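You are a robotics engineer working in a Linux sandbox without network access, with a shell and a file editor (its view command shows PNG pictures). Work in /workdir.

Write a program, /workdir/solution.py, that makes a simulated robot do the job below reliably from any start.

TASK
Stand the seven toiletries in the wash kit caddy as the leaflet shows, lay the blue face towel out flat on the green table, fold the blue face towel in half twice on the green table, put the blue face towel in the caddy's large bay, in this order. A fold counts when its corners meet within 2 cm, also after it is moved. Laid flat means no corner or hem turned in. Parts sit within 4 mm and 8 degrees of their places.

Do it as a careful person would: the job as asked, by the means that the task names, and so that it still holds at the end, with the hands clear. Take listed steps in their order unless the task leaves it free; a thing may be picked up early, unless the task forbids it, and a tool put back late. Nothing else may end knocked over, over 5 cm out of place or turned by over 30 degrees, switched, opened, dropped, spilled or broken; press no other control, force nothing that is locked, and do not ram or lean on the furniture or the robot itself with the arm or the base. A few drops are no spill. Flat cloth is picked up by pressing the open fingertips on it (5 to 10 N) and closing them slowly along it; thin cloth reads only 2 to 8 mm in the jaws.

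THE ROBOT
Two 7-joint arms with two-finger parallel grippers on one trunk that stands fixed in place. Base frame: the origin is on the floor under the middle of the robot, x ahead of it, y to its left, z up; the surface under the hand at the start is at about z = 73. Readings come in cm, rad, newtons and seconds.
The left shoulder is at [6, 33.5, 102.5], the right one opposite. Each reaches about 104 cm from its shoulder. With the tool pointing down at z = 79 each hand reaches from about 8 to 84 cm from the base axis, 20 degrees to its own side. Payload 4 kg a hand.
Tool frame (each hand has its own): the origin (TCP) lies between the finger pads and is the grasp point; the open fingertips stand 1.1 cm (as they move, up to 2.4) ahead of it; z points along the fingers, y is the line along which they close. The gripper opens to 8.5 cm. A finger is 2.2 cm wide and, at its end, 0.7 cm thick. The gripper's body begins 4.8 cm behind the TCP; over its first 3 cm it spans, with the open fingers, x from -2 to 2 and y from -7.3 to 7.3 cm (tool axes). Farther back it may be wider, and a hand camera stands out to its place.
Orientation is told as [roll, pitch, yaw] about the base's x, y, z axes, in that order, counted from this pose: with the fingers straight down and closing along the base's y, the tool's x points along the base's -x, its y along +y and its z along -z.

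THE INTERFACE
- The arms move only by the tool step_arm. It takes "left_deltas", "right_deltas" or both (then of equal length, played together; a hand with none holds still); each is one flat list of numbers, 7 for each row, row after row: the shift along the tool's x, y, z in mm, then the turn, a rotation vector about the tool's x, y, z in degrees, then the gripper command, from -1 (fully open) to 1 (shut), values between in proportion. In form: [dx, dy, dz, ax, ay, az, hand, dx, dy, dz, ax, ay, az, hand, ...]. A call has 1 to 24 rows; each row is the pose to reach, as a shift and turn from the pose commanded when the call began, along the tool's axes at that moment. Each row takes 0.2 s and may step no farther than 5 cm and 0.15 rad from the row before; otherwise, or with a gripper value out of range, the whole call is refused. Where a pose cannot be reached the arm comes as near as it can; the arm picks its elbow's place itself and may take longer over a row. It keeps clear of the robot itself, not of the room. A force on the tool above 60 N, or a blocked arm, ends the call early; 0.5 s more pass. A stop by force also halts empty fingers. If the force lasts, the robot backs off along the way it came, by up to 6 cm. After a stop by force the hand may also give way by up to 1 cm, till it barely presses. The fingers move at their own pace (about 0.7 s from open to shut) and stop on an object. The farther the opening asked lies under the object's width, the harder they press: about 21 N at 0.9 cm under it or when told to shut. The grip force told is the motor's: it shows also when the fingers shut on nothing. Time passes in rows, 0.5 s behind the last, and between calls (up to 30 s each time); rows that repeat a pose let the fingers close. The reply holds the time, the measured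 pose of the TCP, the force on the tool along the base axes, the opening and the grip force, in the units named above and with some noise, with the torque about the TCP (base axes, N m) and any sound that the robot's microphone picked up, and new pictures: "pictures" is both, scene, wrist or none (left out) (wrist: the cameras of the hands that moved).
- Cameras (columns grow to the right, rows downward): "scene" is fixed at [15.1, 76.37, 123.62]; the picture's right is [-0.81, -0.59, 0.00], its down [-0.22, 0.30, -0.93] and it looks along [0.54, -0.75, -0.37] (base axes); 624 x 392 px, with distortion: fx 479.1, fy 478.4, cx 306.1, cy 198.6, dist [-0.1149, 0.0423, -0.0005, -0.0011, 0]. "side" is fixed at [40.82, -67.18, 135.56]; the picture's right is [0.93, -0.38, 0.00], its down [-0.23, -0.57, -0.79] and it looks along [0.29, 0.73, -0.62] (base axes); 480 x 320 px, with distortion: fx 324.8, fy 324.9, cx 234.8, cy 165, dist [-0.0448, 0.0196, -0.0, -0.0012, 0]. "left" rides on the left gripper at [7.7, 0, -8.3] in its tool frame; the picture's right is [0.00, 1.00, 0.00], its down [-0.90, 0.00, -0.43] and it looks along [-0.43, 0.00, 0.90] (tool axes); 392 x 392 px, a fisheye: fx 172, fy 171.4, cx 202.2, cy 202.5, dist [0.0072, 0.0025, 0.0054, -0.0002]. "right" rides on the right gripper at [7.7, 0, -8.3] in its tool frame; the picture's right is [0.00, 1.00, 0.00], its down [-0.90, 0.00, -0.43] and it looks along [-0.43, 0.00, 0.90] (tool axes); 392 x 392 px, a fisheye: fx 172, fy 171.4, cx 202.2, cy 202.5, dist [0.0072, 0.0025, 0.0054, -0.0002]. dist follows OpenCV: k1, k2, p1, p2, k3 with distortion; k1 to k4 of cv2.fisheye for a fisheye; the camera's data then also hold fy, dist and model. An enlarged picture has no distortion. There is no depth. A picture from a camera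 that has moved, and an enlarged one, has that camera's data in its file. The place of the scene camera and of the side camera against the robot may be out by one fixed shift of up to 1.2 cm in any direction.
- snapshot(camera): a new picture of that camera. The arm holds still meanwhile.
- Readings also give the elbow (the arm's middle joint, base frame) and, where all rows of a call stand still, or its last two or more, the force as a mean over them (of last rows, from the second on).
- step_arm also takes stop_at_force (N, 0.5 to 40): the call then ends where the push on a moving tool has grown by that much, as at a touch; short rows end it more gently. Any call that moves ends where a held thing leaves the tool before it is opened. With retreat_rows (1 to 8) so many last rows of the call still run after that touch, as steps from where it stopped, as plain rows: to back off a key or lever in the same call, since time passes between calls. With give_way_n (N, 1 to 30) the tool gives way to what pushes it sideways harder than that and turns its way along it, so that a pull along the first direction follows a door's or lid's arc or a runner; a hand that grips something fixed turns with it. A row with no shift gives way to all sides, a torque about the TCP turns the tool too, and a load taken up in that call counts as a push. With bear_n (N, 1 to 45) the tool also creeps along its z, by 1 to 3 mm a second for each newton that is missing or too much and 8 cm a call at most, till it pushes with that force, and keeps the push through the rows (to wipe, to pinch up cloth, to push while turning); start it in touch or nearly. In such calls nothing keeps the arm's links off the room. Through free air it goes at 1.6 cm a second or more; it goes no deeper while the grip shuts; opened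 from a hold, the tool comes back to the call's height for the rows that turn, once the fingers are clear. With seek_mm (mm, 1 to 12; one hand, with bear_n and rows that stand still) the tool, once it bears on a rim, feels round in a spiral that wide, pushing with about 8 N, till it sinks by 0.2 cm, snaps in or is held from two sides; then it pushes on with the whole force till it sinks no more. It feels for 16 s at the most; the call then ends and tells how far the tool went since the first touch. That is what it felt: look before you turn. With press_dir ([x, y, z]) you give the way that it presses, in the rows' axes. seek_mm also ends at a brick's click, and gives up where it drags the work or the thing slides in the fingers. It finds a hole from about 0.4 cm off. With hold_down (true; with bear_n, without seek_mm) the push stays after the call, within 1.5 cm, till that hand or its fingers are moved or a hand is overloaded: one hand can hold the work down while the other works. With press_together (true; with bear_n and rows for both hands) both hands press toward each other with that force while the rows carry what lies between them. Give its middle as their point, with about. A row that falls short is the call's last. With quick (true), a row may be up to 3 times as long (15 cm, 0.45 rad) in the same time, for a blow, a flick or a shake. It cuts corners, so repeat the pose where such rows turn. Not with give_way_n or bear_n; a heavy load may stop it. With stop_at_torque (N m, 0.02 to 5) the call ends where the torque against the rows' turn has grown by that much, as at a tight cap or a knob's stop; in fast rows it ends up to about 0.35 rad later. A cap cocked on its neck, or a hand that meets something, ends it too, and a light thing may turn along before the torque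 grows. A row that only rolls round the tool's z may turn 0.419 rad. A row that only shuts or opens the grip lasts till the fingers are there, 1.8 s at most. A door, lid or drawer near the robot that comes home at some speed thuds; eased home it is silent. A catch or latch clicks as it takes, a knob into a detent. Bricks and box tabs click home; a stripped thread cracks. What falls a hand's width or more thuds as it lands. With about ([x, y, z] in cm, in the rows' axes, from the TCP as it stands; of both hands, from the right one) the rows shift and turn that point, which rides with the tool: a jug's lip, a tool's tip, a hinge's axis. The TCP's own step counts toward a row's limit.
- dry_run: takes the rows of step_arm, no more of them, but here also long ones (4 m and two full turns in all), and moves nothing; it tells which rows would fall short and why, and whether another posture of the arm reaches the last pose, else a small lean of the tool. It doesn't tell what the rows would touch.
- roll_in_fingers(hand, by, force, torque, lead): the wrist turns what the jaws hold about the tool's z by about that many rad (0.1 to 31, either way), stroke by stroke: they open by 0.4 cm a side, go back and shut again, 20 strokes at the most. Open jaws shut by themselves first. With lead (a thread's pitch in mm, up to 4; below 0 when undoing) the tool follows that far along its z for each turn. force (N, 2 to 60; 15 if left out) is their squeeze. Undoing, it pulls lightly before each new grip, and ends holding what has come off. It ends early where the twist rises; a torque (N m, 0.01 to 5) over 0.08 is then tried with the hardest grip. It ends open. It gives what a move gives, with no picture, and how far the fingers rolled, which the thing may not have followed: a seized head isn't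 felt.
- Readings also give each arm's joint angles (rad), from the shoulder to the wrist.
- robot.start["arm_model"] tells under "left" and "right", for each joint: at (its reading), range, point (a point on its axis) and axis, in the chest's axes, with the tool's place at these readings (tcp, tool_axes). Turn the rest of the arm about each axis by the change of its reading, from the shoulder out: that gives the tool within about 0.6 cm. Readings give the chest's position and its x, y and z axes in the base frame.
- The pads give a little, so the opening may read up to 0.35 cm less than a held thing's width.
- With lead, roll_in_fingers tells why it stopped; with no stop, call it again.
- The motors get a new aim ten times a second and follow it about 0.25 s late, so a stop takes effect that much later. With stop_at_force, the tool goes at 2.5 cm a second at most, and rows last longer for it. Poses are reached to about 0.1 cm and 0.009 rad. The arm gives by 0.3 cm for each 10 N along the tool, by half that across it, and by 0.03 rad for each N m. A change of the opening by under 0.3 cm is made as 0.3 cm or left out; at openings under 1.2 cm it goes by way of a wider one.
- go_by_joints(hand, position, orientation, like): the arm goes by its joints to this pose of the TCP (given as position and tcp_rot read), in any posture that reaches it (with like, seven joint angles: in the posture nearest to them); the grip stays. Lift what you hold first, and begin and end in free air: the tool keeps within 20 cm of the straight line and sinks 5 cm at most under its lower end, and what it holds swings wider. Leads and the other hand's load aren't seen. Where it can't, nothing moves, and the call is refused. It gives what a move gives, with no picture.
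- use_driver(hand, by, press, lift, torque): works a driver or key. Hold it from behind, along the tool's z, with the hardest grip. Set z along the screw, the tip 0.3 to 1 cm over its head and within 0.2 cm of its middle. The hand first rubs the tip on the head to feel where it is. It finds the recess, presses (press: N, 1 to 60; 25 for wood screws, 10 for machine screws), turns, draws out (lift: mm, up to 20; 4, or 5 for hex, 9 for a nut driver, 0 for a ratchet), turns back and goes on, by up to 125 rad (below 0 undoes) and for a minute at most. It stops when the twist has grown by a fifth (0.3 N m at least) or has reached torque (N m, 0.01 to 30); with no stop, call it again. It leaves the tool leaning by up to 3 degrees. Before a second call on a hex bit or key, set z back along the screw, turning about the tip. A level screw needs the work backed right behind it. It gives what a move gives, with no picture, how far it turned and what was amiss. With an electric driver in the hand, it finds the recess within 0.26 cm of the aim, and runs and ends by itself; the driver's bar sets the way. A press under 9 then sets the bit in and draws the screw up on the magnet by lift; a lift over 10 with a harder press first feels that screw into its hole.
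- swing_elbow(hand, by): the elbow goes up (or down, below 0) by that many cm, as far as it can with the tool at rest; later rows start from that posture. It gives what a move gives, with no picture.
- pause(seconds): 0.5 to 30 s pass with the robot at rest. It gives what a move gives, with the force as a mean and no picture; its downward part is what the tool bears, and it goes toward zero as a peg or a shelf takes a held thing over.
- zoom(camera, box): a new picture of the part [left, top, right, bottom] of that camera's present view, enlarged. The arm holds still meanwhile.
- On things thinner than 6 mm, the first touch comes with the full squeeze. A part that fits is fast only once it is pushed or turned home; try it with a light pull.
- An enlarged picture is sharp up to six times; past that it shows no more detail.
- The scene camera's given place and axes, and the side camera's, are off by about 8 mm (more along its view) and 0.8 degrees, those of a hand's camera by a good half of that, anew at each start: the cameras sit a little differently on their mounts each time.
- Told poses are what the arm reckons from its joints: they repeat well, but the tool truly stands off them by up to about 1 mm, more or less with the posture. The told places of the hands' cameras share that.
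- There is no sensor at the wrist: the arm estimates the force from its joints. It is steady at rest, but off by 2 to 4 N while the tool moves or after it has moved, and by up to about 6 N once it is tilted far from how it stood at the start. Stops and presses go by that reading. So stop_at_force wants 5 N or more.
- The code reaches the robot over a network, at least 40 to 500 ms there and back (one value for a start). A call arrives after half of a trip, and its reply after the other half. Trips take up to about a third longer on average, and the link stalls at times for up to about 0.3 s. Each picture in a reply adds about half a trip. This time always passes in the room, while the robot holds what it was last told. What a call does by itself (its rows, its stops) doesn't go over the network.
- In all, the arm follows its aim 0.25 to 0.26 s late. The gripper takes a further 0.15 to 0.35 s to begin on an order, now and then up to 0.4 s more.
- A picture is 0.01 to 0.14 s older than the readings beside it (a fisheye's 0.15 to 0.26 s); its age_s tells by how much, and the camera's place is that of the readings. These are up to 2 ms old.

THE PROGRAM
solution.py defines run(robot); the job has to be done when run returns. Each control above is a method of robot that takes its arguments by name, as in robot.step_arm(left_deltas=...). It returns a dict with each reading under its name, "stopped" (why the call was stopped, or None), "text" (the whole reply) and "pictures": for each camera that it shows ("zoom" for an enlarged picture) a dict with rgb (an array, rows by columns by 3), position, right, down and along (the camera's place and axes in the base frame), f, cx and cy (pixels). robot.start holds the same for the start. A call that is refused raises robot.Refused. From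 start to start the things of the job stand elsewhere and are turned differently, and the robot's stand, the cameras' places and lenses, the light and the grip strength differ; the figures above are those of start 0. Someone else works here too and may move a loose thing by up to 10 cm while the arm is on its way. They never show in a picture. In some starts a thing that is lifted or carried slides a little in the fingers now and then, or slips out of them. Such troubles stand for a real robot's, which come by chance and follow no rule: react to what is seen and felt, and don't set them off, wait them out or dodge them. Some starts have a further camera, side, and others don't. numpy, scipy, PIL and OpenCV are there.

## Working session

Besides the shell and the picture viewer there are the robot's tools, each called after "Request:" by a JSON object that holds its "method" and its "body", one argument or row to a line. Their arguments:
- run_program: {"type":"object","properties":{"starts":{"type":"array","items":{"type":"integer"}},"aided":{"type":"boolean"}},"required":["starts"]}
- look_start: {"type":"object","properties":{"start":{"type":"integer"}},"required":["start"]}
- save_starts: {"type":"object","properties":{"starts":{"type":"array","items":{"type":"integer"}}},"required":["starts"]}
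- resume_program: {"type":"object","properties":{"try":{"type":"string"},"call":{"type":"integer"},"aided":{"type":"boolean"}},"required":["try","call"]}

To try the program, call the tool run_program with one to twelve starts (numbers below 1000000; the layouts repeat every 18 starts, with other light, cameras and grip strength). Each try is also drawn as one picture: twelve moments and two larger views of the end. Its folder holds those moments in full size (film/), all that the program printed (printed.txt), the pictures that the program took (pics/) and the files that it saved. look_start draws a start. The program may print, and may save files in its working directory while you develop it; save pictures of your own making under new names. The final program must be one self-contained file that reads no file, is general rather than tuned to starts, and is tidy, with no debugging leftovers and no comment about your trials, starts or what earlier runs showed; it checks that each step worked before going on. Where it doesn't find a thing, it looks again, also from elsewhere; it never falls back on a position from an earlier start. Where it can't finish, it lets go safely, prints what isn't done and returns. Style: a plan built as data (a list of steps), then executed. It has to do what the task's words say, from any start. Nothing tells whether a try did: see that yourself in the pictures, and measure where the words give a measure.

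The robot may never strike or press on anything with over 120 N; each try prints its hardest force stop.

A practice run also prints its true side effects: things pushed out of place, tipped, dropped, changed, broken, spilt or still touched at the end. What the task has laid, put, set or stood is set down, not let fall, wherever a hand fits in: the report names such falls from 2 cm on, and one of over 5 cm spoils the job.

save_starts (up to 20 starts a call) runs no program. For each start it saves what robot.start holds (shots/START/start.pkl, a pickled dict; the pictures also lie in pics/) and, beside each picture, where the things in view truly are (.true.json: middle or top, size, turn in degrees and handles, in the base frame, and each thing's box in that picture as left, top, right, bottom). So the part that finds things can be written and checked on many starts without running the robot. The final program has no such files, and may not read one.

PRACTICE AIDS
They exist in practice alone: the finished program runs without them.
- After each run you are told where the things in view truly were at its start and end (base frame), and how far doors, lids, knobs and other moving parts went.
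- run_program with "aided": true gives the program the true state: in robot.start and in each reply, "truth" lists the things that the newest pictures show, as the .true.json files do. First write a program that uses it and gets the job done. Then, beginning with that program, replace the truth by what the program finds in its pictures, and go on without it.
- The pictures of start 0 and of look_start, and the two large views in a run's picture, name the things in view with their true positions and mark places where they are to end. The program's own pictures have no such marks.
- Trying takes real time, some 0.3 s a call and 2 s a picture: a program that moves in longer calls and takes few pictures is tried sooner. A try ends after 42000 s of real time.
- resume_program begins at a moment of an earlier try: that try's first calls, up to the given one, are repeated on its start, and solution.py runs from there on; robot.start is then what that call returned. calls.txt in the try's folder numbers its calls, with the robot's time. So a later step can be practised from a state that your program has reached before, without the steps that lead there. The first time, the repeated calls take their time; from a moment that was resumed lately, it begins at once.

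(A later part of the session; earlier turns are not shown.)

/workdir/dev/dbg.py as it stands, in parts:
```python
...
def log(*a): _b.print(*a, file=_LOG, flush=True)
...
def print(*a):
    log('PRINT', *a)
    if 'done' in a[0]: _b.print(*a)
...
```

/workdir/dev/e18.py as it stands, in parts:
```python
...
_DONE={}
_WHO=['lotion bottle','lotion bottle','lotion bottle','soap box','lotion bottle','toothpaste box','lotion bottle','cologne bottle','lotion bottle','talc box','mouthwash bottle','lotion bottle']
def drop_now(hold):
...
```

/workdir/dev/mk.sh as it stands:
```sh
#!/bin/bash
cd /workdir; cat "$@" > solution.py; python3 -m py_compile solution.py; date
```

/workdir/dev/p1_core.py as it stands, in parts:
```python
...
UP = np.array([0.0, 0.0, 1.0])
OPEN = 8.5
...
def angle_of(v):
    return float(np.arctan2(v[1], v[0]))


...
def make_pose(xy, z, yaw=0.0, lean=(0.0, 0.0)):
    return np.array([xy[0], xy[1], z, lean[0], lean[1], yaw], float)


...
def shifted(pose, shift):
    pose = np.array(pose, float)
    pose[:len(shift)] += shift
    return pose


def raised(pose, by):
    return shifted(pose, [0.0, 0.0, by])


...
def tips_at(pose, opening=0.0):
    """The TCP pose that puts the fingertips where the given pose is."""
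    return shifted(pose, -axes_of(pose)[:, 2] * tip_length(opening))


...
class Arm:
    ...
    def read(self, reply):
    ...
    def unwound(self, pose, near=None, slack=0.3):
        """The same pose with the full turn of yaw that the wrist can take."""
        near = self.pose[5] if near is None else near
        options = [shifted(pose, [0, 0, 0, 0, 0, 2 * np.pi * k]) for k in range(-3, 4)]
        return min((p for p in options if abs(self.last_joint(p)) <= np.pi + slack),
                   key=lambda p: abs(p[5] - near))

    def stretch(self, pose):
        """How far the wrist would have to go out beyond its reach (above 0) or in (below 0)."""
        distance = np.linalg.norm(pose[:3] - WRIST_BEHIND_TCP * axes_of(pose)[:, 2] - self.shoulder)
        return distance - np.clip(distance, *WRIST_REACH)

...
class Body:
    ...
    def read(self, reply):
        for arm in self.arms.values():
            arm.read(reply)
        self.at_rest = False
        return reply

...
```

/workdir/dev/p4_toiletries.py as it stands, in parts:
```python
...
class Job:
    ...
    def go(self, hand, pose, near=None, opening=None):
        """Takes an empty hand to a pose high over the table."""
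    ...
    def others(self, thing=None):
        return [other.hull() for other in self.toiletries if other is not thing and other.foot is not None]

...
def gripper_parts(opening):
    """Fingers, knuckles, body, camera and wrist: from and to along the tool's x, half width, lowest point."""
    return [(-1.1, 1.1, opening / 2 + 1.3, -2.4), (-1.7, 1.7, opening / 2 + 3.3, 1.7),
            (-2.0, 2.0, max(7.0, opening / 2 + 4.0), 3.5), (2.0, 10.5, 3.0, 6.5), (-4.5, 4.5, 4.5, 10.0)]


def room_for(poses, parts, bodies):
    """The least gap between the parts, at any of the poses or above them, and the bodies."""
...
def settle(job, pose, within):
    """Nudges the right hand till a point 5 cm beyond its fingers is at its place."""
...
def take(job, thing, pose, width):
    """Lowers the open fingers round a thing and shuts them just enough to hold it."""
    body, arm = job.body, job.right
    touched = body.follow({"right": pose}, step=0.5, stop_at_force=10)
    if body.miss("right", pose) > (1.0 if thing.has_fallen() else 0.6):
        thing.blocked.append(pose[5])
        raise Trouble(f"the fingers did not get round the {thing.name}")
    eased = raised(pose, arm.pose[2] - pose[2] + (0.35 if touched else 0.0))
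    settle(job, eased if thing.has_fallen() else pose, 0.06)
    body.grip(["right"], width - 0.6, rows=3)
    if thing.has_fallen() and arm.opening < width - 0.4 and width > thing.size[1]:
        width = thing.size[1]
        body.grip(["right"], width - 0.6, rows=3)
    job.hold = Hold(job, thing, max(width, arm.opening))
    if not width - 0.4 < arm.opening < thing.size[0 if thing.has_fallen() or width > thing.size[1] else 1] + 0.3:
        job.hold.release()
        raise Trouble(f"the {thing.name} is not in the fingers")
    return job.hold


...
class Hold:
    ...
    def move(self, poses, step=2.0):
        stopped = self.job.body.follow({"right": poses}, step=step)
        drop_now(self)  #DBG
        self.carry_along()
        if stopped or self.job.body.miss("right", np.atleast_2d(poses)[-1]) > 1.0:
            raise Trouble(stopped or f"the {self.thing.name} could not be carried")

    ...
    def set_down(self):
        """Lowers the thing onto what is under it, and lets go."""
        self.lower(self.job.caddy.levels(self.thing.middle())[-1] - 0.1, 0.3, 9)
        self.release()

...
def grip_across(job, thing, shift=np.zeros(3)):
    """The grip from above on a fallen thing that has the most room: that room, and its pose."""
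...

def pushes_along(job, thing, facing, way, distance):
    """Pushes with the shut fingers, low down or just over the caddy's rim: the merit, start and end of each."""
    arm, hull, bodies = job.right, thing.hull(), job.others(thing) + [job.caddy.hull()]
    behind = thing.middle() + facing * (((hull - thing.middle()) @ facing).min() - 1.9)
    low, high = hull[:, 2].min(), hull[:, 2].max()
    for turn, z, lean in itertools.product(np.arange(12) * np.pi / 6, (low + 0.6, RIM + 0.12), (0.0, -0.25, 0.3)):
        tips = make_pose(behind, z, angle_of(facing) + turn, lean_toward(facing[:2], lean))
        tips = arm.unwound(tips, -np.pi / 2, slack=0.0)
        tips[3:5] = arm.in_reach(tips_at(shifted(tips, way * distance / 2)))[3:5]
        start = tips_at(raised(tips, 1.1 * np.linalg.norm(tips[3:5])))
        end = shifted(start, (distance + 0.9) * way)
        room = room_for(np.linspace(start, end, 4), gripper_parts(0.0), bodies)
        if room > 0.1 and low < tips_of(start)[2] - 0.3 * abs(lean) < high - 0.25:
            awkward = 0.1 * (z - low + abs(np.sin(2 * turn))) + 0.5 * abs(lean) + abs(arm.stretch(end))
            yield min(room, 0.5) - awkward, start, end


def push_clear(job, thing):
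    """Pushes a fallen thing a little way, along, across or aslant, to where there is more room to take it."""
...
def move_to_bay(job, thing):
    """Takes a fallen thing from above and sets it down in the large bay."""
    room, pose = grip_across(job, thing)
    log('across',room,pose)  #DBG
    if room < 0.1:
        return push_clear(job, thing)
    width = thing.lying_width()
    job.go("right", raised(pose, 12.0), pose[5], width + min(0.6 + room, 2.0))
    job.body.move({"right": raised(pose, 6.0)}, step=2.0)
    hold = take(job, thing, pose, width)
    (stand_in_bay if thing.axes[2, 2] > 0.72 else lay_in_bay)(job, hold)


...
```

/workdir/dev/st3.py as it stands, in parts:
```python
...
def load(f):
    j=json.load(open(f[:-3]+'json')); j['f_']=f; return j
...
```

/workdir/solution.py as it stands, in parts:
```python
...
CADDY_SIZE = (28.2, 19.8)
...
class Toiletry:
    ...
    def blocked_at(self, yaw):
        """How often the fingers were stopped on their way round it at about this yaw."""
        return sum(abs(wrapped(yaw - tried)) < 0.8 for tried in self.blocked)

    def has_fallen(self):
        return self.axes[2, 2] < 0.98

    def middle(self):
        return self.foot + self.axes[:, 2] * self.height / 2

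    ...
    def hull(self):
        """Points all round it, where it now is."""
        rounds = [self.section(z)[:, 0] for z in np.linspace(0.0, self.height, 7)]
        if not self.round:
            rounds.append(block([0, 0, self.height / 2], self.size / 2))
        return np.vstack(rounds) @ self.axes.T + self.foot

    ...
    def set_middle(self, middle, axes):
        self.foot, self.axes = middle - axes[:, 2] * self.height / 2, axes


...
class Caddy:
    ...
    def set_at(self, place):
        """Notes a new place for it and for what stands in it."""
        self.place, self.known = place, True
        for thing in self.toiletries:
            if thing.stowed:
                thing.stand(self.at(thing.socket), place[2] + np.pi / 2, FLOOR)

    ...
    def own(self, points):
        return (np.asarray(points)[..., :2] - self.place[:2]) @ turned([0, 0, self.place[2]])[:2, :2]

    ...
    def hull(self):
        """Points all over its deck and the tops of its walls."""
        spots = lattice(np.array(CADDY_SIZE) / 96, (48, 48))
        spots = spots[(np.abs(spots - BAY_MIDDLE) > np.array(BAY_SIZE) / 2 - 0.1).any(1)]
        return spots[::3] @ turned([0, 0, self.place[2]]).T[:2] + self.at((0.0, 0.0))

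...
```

Request:
{"method": "run_program", "body": {
  "starts": [414,415,416,417,419,420,423,425],
  "aided": true
}}

```text
start 414: the program ran to its end; ended at 848 s after 454 calls; force stops 0; side effects: none; picture: runs/035_start414/film.png
truly, at the start (base frame, cm): wash kit caddy middle [68.3, -17.0, 74.2], turned -90.0 degrees; shampoo bottle middle [42.0, -16.0, 77.4], turned -10.0 degrees; cologne bottle middle [73.1, -32.0, 77.4], turned 170.0 degrees; mouthwash bottle middle [41.9, -29.4, 76.9], turned -152.0 degrees; lotion bottle middle [61.0, -31.9, 77.0], turned 88.0 degrees; soap box middle [48.8, -13.9, 76.6], turned -121.0 degrees; toothpaste box middle [50.9, -31.6, 78.2], turned -32.0 degrees; talc box middle [51.5, 11.9, 76.8], turned 148.0 degrees; blue face towel middle [67.7, 12.7, 74.7], its own corners [[66.6, 15.3, 73.3], [58.6, 10.3, 76.1], [74.8, 0.6, 73.3], [75.7, 25.5, 73.6]], 44% lying open; green table top [74.7, 32.0, 73.0], turned -90.0 degrees; caddy's large bay top [73.1, -17.0, 73.4], turned -90.0 degrees; price block middle [46.2, 30.0, 75.0], turned -90.0 degrees; green plug middle [45.2, -42.1, 73.6], turned 0.0 degrees; orange plug middle [49.6, -42.2, 73.5], turned 0.0 degrees; red plug middle [54.2, -42.2, 73.5], turned 0.0 degrees
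truly, at the end (base frame, cm): wash kit caddy middle [68.4, -16.9, 74.2], turned -90.0 degrees; shampoo bottle middle [61.4, -10.3, 77.8], turned 30.0 degrees; cologne bottle middle [61.4, -14.8, 77.8], turned 172.0 degrees; mouthwash bottle middle [61.5, -19.4, 77.3], turned -180.0 degrees; lotion bottle middle [61.5, -23.7, 77.4], turned 79.0 degrees; soap box middle [56.3, -11.4, 77.0], turned -90.0 degrees; toothpaste box middle [56.3, -17.6, 78.6], turned -90.0 degrees; talc box middle [56.2, -23.0, 77.2], turned -90.0 degrees; blue face towel middle [67.7, 12.7, 74.7], its own corners [[66.6, 15.3, 73.3], [58.6, 10.3, 76.1], [74.8, 0.6, 73.3], [75.7, 25.5, 73.6]], 44% lying open; green table top [74.7, 32.0, 73.0], turned -90.0 degrees; caddy's large bay top [73.2, -16.9, 73.4], turned -90.0 degrees; price block middle [46.2, 30.0, 75.0], turned -90.0 degrees; red plug middle [54.2, -42.2, 73.5], turned 0.0 degrees; orange plug middle [49.6, -42.2, 73.5], turned 0.0 degrees; yellow t-shirt middle [61.9, 53.0, 75.2], its own corners (two of the hem, then the upper outer ends) [[56.9, 50.6, 73.3], [62.3, 53.6, 73.2], [65.1, 46.8, 73.1], [57.5, 64.5, 73.1]], the middle of its top edge [66.4, 56.5, 73.2], 22% lying open; green plug middle [45.2, -42.1, 73.6], turned 0.0 degrees
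all steps are done

start 415: the program ran to its end; ended at 670 s after 431 calls; force stops 0; side effects: none; picture: runs/035_start415/film.png
truly, at the start (base frame, cm): wash kit caddy middle [58.5, -25.0, 74.2], turned -88.0 degrees; shampoo bottle middle [43.1, -8.9, 77.4], turned 22.0 degrees; cologne bottle middle [40.9, -37.6, 77.4], turned -180.0 degrees; mouthwash bottle middle [32.7, -29.9, 76.9], turned 74.0 degrees; lotion bottle middle [62.6, -39.0, 77.0], turned -101.0 degrees; soap box middle [36.2, -21.7, 76.6], turned 105.0 degrees; toothpaste box middle [39.1, -33.3, 78.2], turned 0.0 degrees; talc box middle [36.3, -10.1, 76.8], turned 173.0 degrees; blue face towel middle [56.9, 11.9, 74.8], its own corners [[56.1, 13.5, 73.3], [47.5, 7.4, 75.3], [64.4, 0.3, 73.3], [64.8, 24.4, 73.5]], 41% lying open; green table top [64.7, 27.0, 73.0], turned -90.0 degrees; caddy's large bay top [63.3, -24.8, 73.4], turned -88.0 degrees; price block middle [36.2, 25.0, 75.0], turned -90.0 degrees; red plug middle [44.2, -47.2, 73.5], turned 0.0 degrees; orange plug middle [39.6, -47.2, 73.5], turned 0.0 degrees; green plug middle [35.2, -47.1, 73.6], turned 0.0 degrees; blue plug middle [48.7, -58.6, 73.6], turned 0.0 degrees
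truly, at the end (base frame, cm): wash kit caddy middle [58.5, -24.8, 74.2], turned -88.0 degrees; shampoo bottle middle [51.4, -18.4, 77.8], turned 70.0 degrees; cologne bottle middle [51.6, -22.9, 77.8], turned -144.0 degrees; mouthwash bottle middle [51.6, -27.6, 77.3], turned 63.0 degrees; lotion bottle middle [51.9, -31.8, 77.4], turned -105.0 degrees; soap box middle [46.2, -19.7, 77.0], turned 92.0 degrees; toothpaste box middle [46.5, -25.7, 78.6], turned 92.0 degrees; talc box middle [46.6, -31.3, 77.2], turned -88.0 degrees; blue face towel middle [56.9, 11.9, 74.8], its own corners [[56.1, 13.5, 73.3], [47.5, 7.4, 75.3], [64.4, 0.3, 73.3], [64.8, 24.4, 73.5]], 41% lying open; green table top [64.7, 27.0, 73.0], turned -90.0 degrees; caddy's large bay top [63.3, -24.7, 73.4], turned -88.0 degrees; red plug middle [44.2, -47.2, 73.5], turned 0.0 degrees; wash kit leaflet middle [84.6, -19.5, 86.3], turned -90.0 degrees; orange plug middle [39.6, -47.2, 73.5], turned 0.0 degrees; yellow t-shirt middle [51.9, 48.0, 75.2], its own corners (two of the hem, then the upper outer ends) [[46.9, 45.7, 73.3], [52.3, 48.6, 73.2], [55.1, 41.8, 73.1], [47.5, 59.5, 73.1]], the middle of its top edge [56.4, 51.5, 73.2], 22% lying open; green plug middle [35.2, -47.1, 73.6], turned 0.0 degrees
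all steps are done

start 416: the program ran to its end; ended at 1074 s after 575 calls; force stops 0; side effects: none; picture: runs/035_start416/film.png
truly, at the start (base frame, cm): wash kit caddy middle [57.4, -16.0, 74.2], turned -89.0 degrees; shampoo bottle middle [40.8, -1.1, 77.4], turned 1.0 degrees; cologne bottle middle [39.0, -16.7, 77.4], turned 36.0 degrees; mouthwash bottle middle [64.3, -30.3, 76.9], turned -156.0 degrees; lotion bottle middle [37.6, -29.9, 77.0], turned -138.0 degrees; soap box middle [37.1, -9.7, 76.6], turned -42.0 degrees; toothpaste box middle [41.5, 5.9, 78.2], turned -48.0 degrees; talc box middle [37.5, -23.3, 76.8], turned 70.0 degrees; blue face towel middle [53.6, 15.2, 74.7], its own corners [[52.5, 16.9, 73.3], [43.3, 11.5, 75.1], [60.1, 2.4, 73.3], [63.2, 27.4, 73.5]], 44% lying open; green table top [64.7, 32.0, 73.0], turned -90.0 degrees; caddy's large bay top [62.2, -15.9, 73.4], turned -89.0 degrees; price block middle [36.2, 30.0, 75.0], turned -90.0 degrees; wash kit leaflet middle [84.8, -13.8, 86.3], turned -89.0 degrees; red plug middle [44.2, -42.2, 73.5], turned 0.0 degrees; orange plug middle [39.6, -42.2, 73.5], turned 0.0 degrees; yellow t-shirt middle [51.9, 53.0, 75.2], its own corners (two of the hem, then the upper outer ends) [[46.9, 50.7, 73.3], [52.3, 53.6, 73.2], [55.1, 46.8, 73.1], [47.5, 64.5, 73.1]], the middle of its top edge [56.4, 56.5, 73.2], 22% lying open
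truly, at the end (base frame, cm): wash kit caddy middle [57.4, -16.0, 74.2], turned -89.0 degrees; shampoo bottle middle [50.4, -9.5, 77.8], turned 5.0 degrees; cologne bottle middle [50.5, -14.0, 77.8], turned 24.0 degrees; mouthwash bottle middle [50.5, -18.6, 77.3], turned -153.0 degrees; lotion bottle middle [50.6, -22.9, 77.4], turned -162.0 degrees; soap box middle [45.3, -10.7, 77.0], turned 91.0 degrees; toothpaste box middle [45.3, -16.9, 78.6], turned -89.0 degrees; talc box middle [45.3, -22.2, 77.2], turned 91.0 degrees; blue face towel middle [53.6, 15.2, 74.7], its own corners [[52.5, 16.9, 73.3], [43.3, 11.5, 75.1], [60.1, 2.4, 73.3], [63.2, 27.4, 73.5]], 44% lying open; green table top [64.7, 32.0, 73.0], turned -90.0 degrees; caddy's large bay top [62.2, -15.9, 73.4], turned -89.0 degrees; yellow t-shirt middle [51.9, 53.0, 75.2], its own corners (two of the hem, then the upper outer ends) [[46.9, 50.7, 73.3], [52.3, 53.6, 73.2], [55.1, 46.8, 73.1], [47.5, 64.5, 73.1]], the middle of its top edge [56.4, 56.5, 73.2], 22% lying open; red plug middle [44.2, -42.2, 73.5], turned 0.0 degrees; orange plug middle [39.6, -42.2, 73.5], turned 0.0 degrees; wash kit leaflet middle [86.5, -13.8, 86.3], turned -86.0 degrees; price block middle [36.2, 30.0, 75.0], turned -90.0 degrees
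all steps are done

start 417: the program ran to its end; ended at 663 s after 390 calls; force stops 0; side effects: none; picture: runs/035_start417/film.png
truly, at the start (base frame, cm): wash kit caddy middle [58.4, -29.1, 74.2], turned -93.0 degrees; shampoo bottle middle [68.4, -43.4, 77.4], turned -44.0 degrees; cologne bottle middle [44.8, -13.1, 77.4], turned 26.0 degrees; mouthwash bottle middle [38.1, -22.8, 76.9], turned -10.0 degrees; lotion bottle middle [32.4, -44.2, 77.0], turned -16.0 degrees; soap box middle [33.1, -13.0, 76.6], turned 93.0 degrees; toothpaste box middle [34.6, -36.3, 78.2], turned -118.0 degrees; talc box middle [40.7, 2.2, 76.8], turned -25.0 degrees; blue face towel middle [59.9, 7.0, 74.7], its own corners [[59.0, 8.7, 73.3], [49.3, 3.5, 74.7], [66.5, -6.6, 73.3], [70.2, 18.6, 73.5]], 46% lying open; green table top [64.7, 22.0, 73.0], turned -90.0 degrees; caddy's large bay top [63.2, -29.4, 73.4], turned -93.0 degrees; price block middle [36.2, 20.0, 75.0], turned -90.0 degrees; red plug middle [44.2, -52.2, 73.5], turned 0.0 degrees; orange plug middle [39.6, -52.2, 73.5], turned 0.0 degrees; wash kit leaflet middle [86.8, -20.3, 86.3], turned -94.0 degrees; green plug middle [35.2, -52.1, 73.6], turned 0.0 degrees
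truly, at the end (base frame, cm): wash kit caddy middle [58.4, -29.1, 74.2], turned -93.0 degrees; shampoo bottle middle [51.9, -22.0, 77.8], turned -45.0 degrees; cologne bottle middle [51.7, -26.5, 77.8], turned 26.0 degrees; mouthwash bottle middle [51.5, -31.1, 77.3], turned -11.0 degrees; lotion bottle middle [51.1, -35.5, 77.4], turned -18.0 degrees; soap box middle [46.6, -22.8, 77.0], turned 86.0 degrees; toothpaste box middle [46.3, -28.9, 78.6], turned -93.0 degrees; talc box middle [46.0, -34.4, 77.2], turned -93.0 degrees; blue face towel middle [59.9, 7.0, 74.7], its own corners [[59.0, 8.7, 73.3], [49.3, 3.5, 74.7], [66.5, -6.6, 73.3], [70.2, 18.6, 73.5]], 46% lying open; green table top [64.7, 22.0, 73.0], turned -90.0 degrees; caddy's large bay top [63.2, -29.4, 73.4], turned -93.0 degrees; red plug middle [44.2, -52.2, 73.5], turned 0.0 degrees; orange plug middle [39.6, -52.2, 73.5], turned 0.0 degrees; yellow t-shirt middle [51.9, 43.0, 75.2], its own corners (two of the hem, then the upper outer ends) [[46.9, 40.7, 73.3], [52.3, 43.6, 73.2], [55.1, 36.8, 73.1], [47.5, 54.5, 73.1]], the middle of its top edge [56.4, 46.5, 73.2], 22% lying open; green plug middle [35.2, -52.1, 73.6], turned 0.0 degrees; wash kit leaflet middle [86.8, -20.3, 86.3], turned -94.0 degrees
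all steps are done

start 419: the program ran to its end; ended at 612 s after 376 calls; force stops 0; side effects: none; picture: runs/035_start419/film.png
truly, at the start (base frame, cm): wash kit caddy middle [58.3, -27.0, 74.2], turned -90.0 degrees; shampoo bottle middle [36.6, -33.6, 77.4], turned -1.0 degrees; cologne bottle middle [44.3, -41.9, 77.4], turned 39.0 degrees; mouthwash bottle middle [67.0, -42.8, 76.9], turned 49.0 degrees; lotion bottle middle [37.2, -41.5, 77.0], turned -69.0 degrees; soap box middle [35.0, -5.3, 76.6], turned 148.0 degrees; toothpaste box middle [36.0, -16.1, 78.2], turned -170.0 degrees; talc box middle [50.7, -42.9, 76.8], turned 161.0 degrees; blue face towel middle [52.0, 4.5, 74.8], its own corners [[51.5, 6.2, 73.3], [43.2, 0.3, 75.7], [60.4, -6.6, 73.3], [57.8, 18.4, 73.5]], 43% lying open; green table top [64.7, 22.0, 73.0], turned -90.0 degrees; caddy's large bay top [63.1, -27.0, 73.4], turned -90.0 degrees; price block middle [36.2, 20.0, 75.0], turned -90.0 degrees; red plug middle [44.2, -52.2, 73.5], turned 0.0 degrees; orange plug middle [39.6, -52.2, 73.5], turned 0.0 degrees; green plug middle [35.2, -52.1, 73.6], turned 0.0 degrees; blue plug middle [48.7, -63.6, 73.6], turned 0.0 degrees
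truly, at the end (base frame, cm): wash kit caddy middle [58.3, -27.0, 74.2], turned -90.0 degrees; shampoo bottle middle [51.3, -20.3, 77.8], turned 9.0 degrees; cologne bottle middle [51.3, -25.0, 77.8], turned -5.0 degrees; mouthwash bottle middle [51.3, -29.4, 77.3], turned 51.0 degrees; lotion bottle middle [51.5, -33.8, 77.4], turned 115.0 degrees; soap box middle [46.1, -21.4, 77.0], turned -90.0 degrees; toothpaste box middle [46.2, -27.7, 78.6], turned -90.0 degrees; talc box middle [46.1, -33.0, 77.2], turned -90.0 degrees; blue face towel middle [52.0, 4.5, 74.8], its own corners [[51.5, 6.2, 73.3], [43.2, 0.3, 75.7], [60.4, -6.6, 73.3], [57.8, 18.4, 73.5]], 43% lying open; green table top [64.7, 22.0, 73.0], turned -90.0 degrees; caddy's large bay top [63.1, -27.0, 73.4], turned -90.0 degrees; wash kit leaflet middle [84.8, -23.7, 86.3], turned -89.0 degrees; red plug middle [44.2, -52.2, 73.5], turned 0.0 degrees; yellow t-shirt middle [51.9, 43.0, 75.2], its own corners (two of the hem, then the upper outer ends) [[46.9, 40.7, 73.3], [52.3, 43.6, 73.2], [55.1, 36.8, 73.1], [47.5, 54.5, 73.1]], the middle of its top edge [56.4, 46.5, 73.2], 22% lying open; orange plug middle [39.6, -52.2, 73.5], turned 0.0 degrees; green plug middle [35.2, -52.1, 73.6], turned 0.0 degrees
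all steps are done

start 420: the program ran to its end; ended at 511 s after 338 calls; force stops 0; side effects: none; picture: runs/035_start420/film.png
truly, at the start (base frame, cm): wash kit caddy middle [63.3, -32.0, 74.2], turned -90.0 degrees; shampoo bottle middle [44.3, -32.8, 77.4], turned -42.0 degrees; cologne bottle middle [39.4, -41.2, 77.4], turned 7.0 degrees; mouthwash bottle middle [71.7, -45.8, 76.9], turned 12.0 degrees; lotion bottle middle [45.2, -43.7, 77.0], turned -156.0 degrees; soap box middle [45.2, -11.3, 76.6], turned 144.0 degrees; toothpaste box middle [43.0, -17.0, 78.2], turned -163.0 degrees; talc box middle [43.0, -21.8, 76.8], turned 161.0 degrees; blue face towel middle [61.6, 0.7, 74.6], its own corners [[60.7, 2.2, 73.3], [52.3, -3.7, 75.3], [69.8, -10.9, 73.3], [69.3, 14.8, 73.5]], 45% lying open; green table top [69.7, 17.0, 73.0], turned -90.0 degrees; caddy's large bay top [68.1, -32.0, 73.4], turned -90.0 degrees; price block middle [41.2, 15.0, 75.0], turned -90.0 degrees; orange plug middle [44.6, -57.2, 73.5], turned 0.0 degrees; red plug middle [49.2, -57.2, 73.5], turned 0.0 degrees; green plug middle [40.2, -57.1, 73.6], turned 0.0 degrees; yellow t-shirt middle [56.9, 38.0, 75.2], its own corners (two of the hem, then the upper outer ends) [[51.8, 35.7, 73.3], [57.3, 38.6, 73.2], [60.1, 31.8, 73.1], [52.5, 49.5, 73.1]], the middle of its top edge [61.4, 41.5, 73.2], 22% lying open
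truly, at the end (base frame, cm): wash kit caddy middle [63.3, -32.0, 74.2], turned -90.0 degrees; shampoo bottle middle [56.5, -25.4, 77.8], turned -41.0 degrees; cologne bottle middle [56.4, -29.8, 77.8], turned -21.0 degrees; mouthwash bottle middle [56.4, -34.4, 77.3], turned 14.0 degrees; lotion bottle middle [56.4, -38.8, 77.4], turned 32.0 degrees; soap box middle [51.3, -26.5, 77.0], turned -90.0 degrees; toothpaste box middle [51.2, -32.5, 78.6], turned -90.0 degrees; talc box middle [51.2, -38.0, 77.2], turned -90.0 degrees; blue face towel middle [61.6, 0.7, 74.6], its own corners [[60.7, 2.2, 73.3], [52.3, -3.7, 75.3], [69.8, -10.9, 73.3], [69.3, 14.8, 73.5]], 45% lying open; green table top [69.7, 17.0, 73.0], turned -90.0 degrees; caddy's large bay top [68.1, -32.0, 73.4], turned -90.0 degrees; wash kit leaflet middle [89.5, -28.8, 86.3], turned -92.0 degrees; red plug middle [49.2, -57.2, 73.5], turned 0.0 degrees; orange plug middle [44.6, -57.2, 73.5], turned 0.0 degrees; green plug middle [40.2, -57.1, 73.6], turned 0.0 degrees; red dish middle [42.9, 72.0, 73.7], turned -90.0 degrees
all steps are done

start 423: the program ran to its end; ended at 603 s after 353 calls; force stops 0; side effects: none; picture: runs/035_start423/film.png
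truly, at the start (base frame, cm): wash kit caddy middle [59.0, -15.4, 74.2], turned -87.0 degrees; shampoo bottle middle [37.7, -7.4, 77.4], turned 155.0 degrees; cologne bottle middle [42.7, -34.0, 77.4], turned 90.0 degrees; mouthwash bottle middle [72.5, -31.2, 76.9], turned -121.0 degrees; lotion bottle middle [30.2, -11.2, 77.0], turned -123.0 degrees; soap box middle [37.9, 8.8, 76.6], turned -172.0 degrees; toothpaste box middle [38.2, -15.5, 78.2], turned -158.0 degrees; talc box middle [36.6, -25.3, 76.8], turned 96.0 degrees; blue face towel middle [57.4, 18.4, 74.9], its own corners [[56.3, 20.0, 73.3], [48.0, 13.6, 74.6], [66.3, 7.0, 73.3], [65.1, 30.9, 73.4]], 40% lying open; green table top [64.7, 32.0, 73.0], turned -90.0 degrees; caddy's large bay top [63.8, -15.1, 73.4], turned -87.0 degrees; price block middle [36.2, 30.0, 75.0], turned -90.0 degrees; red plug middle [44.2, -42.2, 73.5], turned 0.0 degrees; orange plug middle [39.6, -42.2, 73.5], turned 0.0 degrees; green plug middle [35.2, -42.1, 73.6], turned 0.0 degrees; wash kit leaflet middle [87.1, -6.6, 86.3], turned -89.0 degrees
truly, at the end (base frame, cm): wash kit caddy middle [59.0, -15.4, 74.2], turned -87.0 degrees; shampoo bottle middle [51.7, -9.1, 77.8], turned 168.0 degrees; cologne bottle middle [51.9, -13.7, 77.8], turned 87.0 degrees; mouthwash bottle middle [52.2, -18.2, 77.3], turned -123.0 degrees; lotion bottle middle [52.4, -22.6, 77.4], turned -125.0 degrees; soap box middle [46.6, -10.5, 77.0], turned -87.0 degrees; toothpaste box middle [46.8, -16.7, 78.6], turned -87.0 degrees; talc box middle [47.3, -22.0, 77.2], turned 93.0 degrees; blue face towel middle [57.4, 18.4, 74.9], its own corners [[56.3, 20.0, 73.3], [48.0, 13.6, 74.6], [66.3, 7.0, 73.3], [65.1, 30.9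, 73.4]], 40% lying open; green table top [64.7, 32.0, 73.0], turned -90.0 degrees; caddy's large bay top [63.8, -15.1, 73.4], turned -87.0 degrees; yellow t-shirt middle [51.9, 53.0, 75.2], its own corners (two of the hem, then the upper outer ends) [[46.8, 50.7, 73.3], [52.3, 53.6, 73.2], [55.1, 46.8, 73.1], [47.5, 64.5, 73.1]], the middle of its top edge [56.4, 56.5, 73.2], 22% lying open; red plug middle [44.2, -42.2, 73.5], turned 0.0 degrees; wash kit leaflet middle [87.1, -6.6, 86.3], turned -89.0 degrees; orange plug middle [39.6, -42.2, 73.5], turned 0.0 degrees; price block middle [36.2, 30.0, 75.0], turned -90.0 degrees
all steps are done

start 425: the program ran to its end; ended at 497 s after 300 calls; force stops 0; side effects: none; picture: runs/035_start425/film.png
truly, at the start (base frame, cm): wash kit caddy middle [61.2, -27.8, 74.2], turned -91.0 degrees; shampoo bottle middle [41.6, -20.9, 77.4], turned -126.0 degrees; cologne bottle middle [43.1, -37.7, 77.4], turned 136.0 degrees; mouthwash bottle middle [46.6, -43.7, 76.9], turned 43.0 degrees; lotion bottle middle [64.1, -43.2, 77.0], turned -110.0 degrees; soap box middle [47.3, -13.2, 76.6], turned 159.0 degrees; toothpaste box middle [40.8, 7.6, 78.2], turned -100.0 degrees; talc box middle [40.9, -5.8, 76.8], turned 71.0 degrees; blue face towel middle [63.6, 0.5, 74.8], its own corners [[62.7, 2.5, 73.3], [53.7, -3.5, 75.1], [70.8, -11.8, 73.3], [72.8, 12.2, 73.3]], 41% lying open; green table top [69.7, 22.0, 73.0], turned -90.0 degrees; caddy's large bay top [66.0, -27.9, 73.4], turned -91.0 degrees; red plug middle [49.2, -52.2, 73.5], turned 0.0 degrees; orange plug middle [44.6, -52.2, 73.5], turned 0.0 degrees; green plug middle [40.2, -52.1, 73.6], turned 0.0 degrees;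 price block middle [41.2, 20.0, 75.0], turned -90.0 degrees; blue plug middle [53.7, -63.5, 73.6], turned 0.0 degrees
truly, at the end (base frame, cm): wash kit caddy middle [61.2, -27.8, 74.2], turned -91.0 degrees; shampoo bottle middle [54.5, -21.0, 77.8], turned -125.0 degrees; cologne bottle middle [54.4, -25.4, 77.8], turned 136.0 degrees; mouthwash bottle middle [54.3, -30.1, 77.3], turned 43.0 degrees; lotion bottle middle [54.2, -34.5, 77.4], turned -109.0 degrees; soap box middle [49.3, -21.9, 77.0], turned -92.0 degrees; toothpaste box middle [49.1, -28.2, 78.6], turned -91.0 degrees; talc box middle [49.0, -33.4, 77.2], turned 88.0 degrees; blue face towel middle [63.6, 0.5, 74.8], its own corners [[62.7, 2.5, 73.3], [53.7, -3.5, 75.1], [70.8, -11.8, 73.3], [72.8, 12.2, 73.3]], 41% lying open; green table top [69.7, 22.0, 73.0], turned -90.0 degrees; caddy's large bay top [66.0, -27.9, 73.4], turned -91.0 degrees; red plug middle [49.2, -52.2, 73.5], turned 0.0 degrees; orange plug middle [44.6, -52.2, 73.5], turned 0.0 degrees; green plug middle [40.2, -52.1, 73.6], turned 0.0 degrees; yellow t-shirt middle [56.9, 43.0, 75.2], its own corners (two of the hem, then the upper outer ends) [[51.8, 40.7, 73.3], [57.3, 43.6, 73.2], [60.1, 36.8, 73.1], [52.5, 54.5, 73.1]], the middle of its top edge [61.4, 46.5, 73.2], 22% lying open; wash kit leaflet middle [91.7, -22.0, 86.3], turned -91.0 degrees
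all steps are done
```

```bash
cd /workdir; for d in runs/035_*; do echo "== ${d: -3}"; awk '/INJECT laid/{f=1} f' $d/log.txt | grep -E "^(INJECT|PRINT|push|LYING)" | sed -E 's/ +/ /g; s/\[ /[/g; s/LYING [a-z]+ [a-z]+ err \[[^]]*\] at/L/; s/ \{.*//; s/PRINT stand the [a-z]+ [a-z]+ in the caddy://; s/push \[([^ ]+ [^ ]+)[^]]*\] \[([^ ]+ [^ ]+)[^]]*\]/PUSH \1 > \2/' | tr '\n' ';' | cut -c1-700; echo; done
```

```text
== 414
INJECT laid at wall 2.0; injected;L [70.3 -28.2 74.2] yaw 1;PUSH 64.41 -28.32 > 71.57 -31.65;L [75.5 -28.6 74.2] yaw 11;PUSH 69.06 -29.83 > 76.71 -31.81;L [81.4 -28.6 74.2] yaw 30;L [71.2 -18.5 74.6] yaw -92;PRINT all steps are done;

== 415
INJECT laid at wall -7.0; injected;L [51.8 -36.4 74.4] yaw 2;PUSH 51.71 -33.16 > 51.92 -38.05;L [52.1 -39.8 74.4] yaw -3;L [63.5 -26.4 74.8] yaw 94;PRINT all steps are done;

== 416
INJECT laid at wall -4.0; injected;L [53.7 -27.3 74.2] yaw -178;PUSH 47.82 -27.5 > 55.05 -30.68;L [58.3 -27.6 74.2] yaw -171;PUSH 52.54 -28.47 > 60.1 -30.76;L [64.4 -27.9 74.2] yaw -164;PUSH 58.75 -29.43 > 66.53 -30.82;L [70.6 -27.5 74.2] yaw -152;PUSH 75.84 -24.65 > 72.94 -28.6;L [70.6 -27.5 74.2] yaw -153;PUSH 75.87 -24.7 > 72.93 -28.61;L [67.6 -28.9 74.2] yaw -169; the lotion bottle could not be set upright;L [66.1 -14.4 74.6] yaw -119; the lotion bottle slipped out of the fingers;PRINT all steps are done;

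== 417

== 419

== 420

== 423

== 425
```

```bash
cd /workdir && grep -n "OPEN" dev/p1_core.py && python3 - <<'E'
def sub(f,a,b):
    s=open(f).read(); assert s.count(a)==1,(f,a); open(f,'w').write(s.replace(a,b))
f='dev/p4_toiletries.py'
sub(f,'thing.size[0 if thing.has_fallen() or width > thing.size[1] else 1] + 0.3:','max(width, thing.size[0] * thing.has_fallen()) + 0.3:')
sub(f,'''def pushes_along(''','''def grips_by_ends(job, thing):
    """Grips on both ends of a short thing that lies flat, each with a pose beside it where it has more room."""
    arm, along, bodies = job.right, thing.axes[:, 2], job.others(thing) + [job.caddy.hull()]
    if thing.height > OPEN - 0.45 or abs(along[2]) > 0.01:
        return
    for way, turn in itertools.product((np.cross(UP, along), np.cross(along, UP)), (np.pi, 0.0)):
        tips = make_pose(thing.middle() + 0.35 * way, thing.hull()[:, 2].min() + 0.5, angle_of(way) + turn)
        pose = arm.unwound(tips_at(tips, thing.height), -np.pi / 2, slack=0.0)
        aside = shifted(pose, 3.0 * way)
        if (room_for([pose, aside], gripper_parts(OPEN), bodies) > 0.1 and not thing.blocked_at(pose[5])
                and arm.stretch(pose) == 0 and grip_across(job, thing, 3.0 * way)[0] > 0.3):
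            yield pose, aside


def lift_clear(job, thing, pose, aside):
    """Takes a fallen thing by its ends, and sets it down a little to one side."""
    job.go("right", raised(pose, 12.0), pose[5], OPEN)
    job.body.move({"right": raised(pose, 3.5)}, step=2.0)
    settle(job, raised(pose, 3.0), 0.06)
    hold = take(job, thing, pose, thing.height)
    hold.move([raised(pose, 0.5), raised(aside, 0.5)], step=0.7)
    hold.set_down()


def pushes_along(''')
sub(f,'''            yield min(room, 0.5) - awkward, start, end
''','''            toward_leaflet = job.caddy.own([behind, *(hull + distance * way)])[:, 0].max() - CADDY_SIZE[0] / 2
            yield min(room, 0.5) - awkward - 0.3 * max(toward_leaflet, 0.0), start, end
''')
sub(f,'''        return push_clear(job, thing)
''','''        by_ends = next(grips_by_ends(job, thing), None)
        log('ENDS',by_ends is not None)  #DBG
        return lift_clear(job, thing, *by_ends) if by_ends else push_clear(job, thing)
''')
sub('dev/e18.py',"_WHO=['lotion bottle','lotion bottle','lotion bottle','soap box','lotion bottle','toothpaste box','lotion bottle','cologne bottle','lotion bottle','talc box','mouthwash bottle','lotion bottle']","_WHO=['lotion bottle']*12; _WHO[9]='soap box'; _WHO[11]='toothpaste box'")
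open('dev/e18.py','a').write('''_upr=set_upright
def set_upright(job,thing):
    return move_to_bay(job,thing) if thing.name==_WHO[_K%12] and 'b' not in _DONE else _upr(job,thing)
''')
E
dev/mk.sh dev/p[1-6]_*.py dev/e18.py dev/dbg.py && cd /tmp/chk && python3 - <<'E'
import runpy,pickle,types,numpy as np
g=runpy.run_path('/workdir/solution.py')
st=pickle.load(open('/workdir/shots/16/start.pkl','rb'))
job=g['Job'](types.SimpleNamespace(start=st,Refused=Exception))
for t in job.toiletries: t.stowed=t.name!='lotion bottle'
job.caddy.set_at(np.array([63.7,-26.0,0.017])); th=job.toiletries[3]
for x in (52,58,69.3,74):
    th.set_middle(np.array([x,-37.1+(x-64)*.017,74.2]),g['lying_axes'](np.pi+.017,0))
    print(x,round(g['grip_across'](job,th)[0],2),[p.round(1) for p,a in g['grips_by_ends'](job,th)])
E
cd /workdir
```

```text
21:OPEN = 8.5
299:                                np.clip(1 - 2 * row[6] / OPEN, -1, 1)]
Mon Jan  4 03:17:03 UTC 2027
52 0.0 [array([ 52. , -37.7,  74.8,   0. ,   0. ,  -4.7])]
58 0.0 [array([ 58. , -37.6,  74.8,   0. ,   0. ,  -4.7])]
69.3 0.0 [array([ 69.3, -37.4,  74.8,   0. ,   0. ,  -4.7]), array([ 69.3, -37.4,  74.8,   0. ,   0. ,  -1.6])]
74 0.0 [array([ 74. , -37.3,  74.8,   0. ,   0. ,  -4.7]), array([ 74. , -37.3,  74.8,   0. ,   0. ,  -1.6])]
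```

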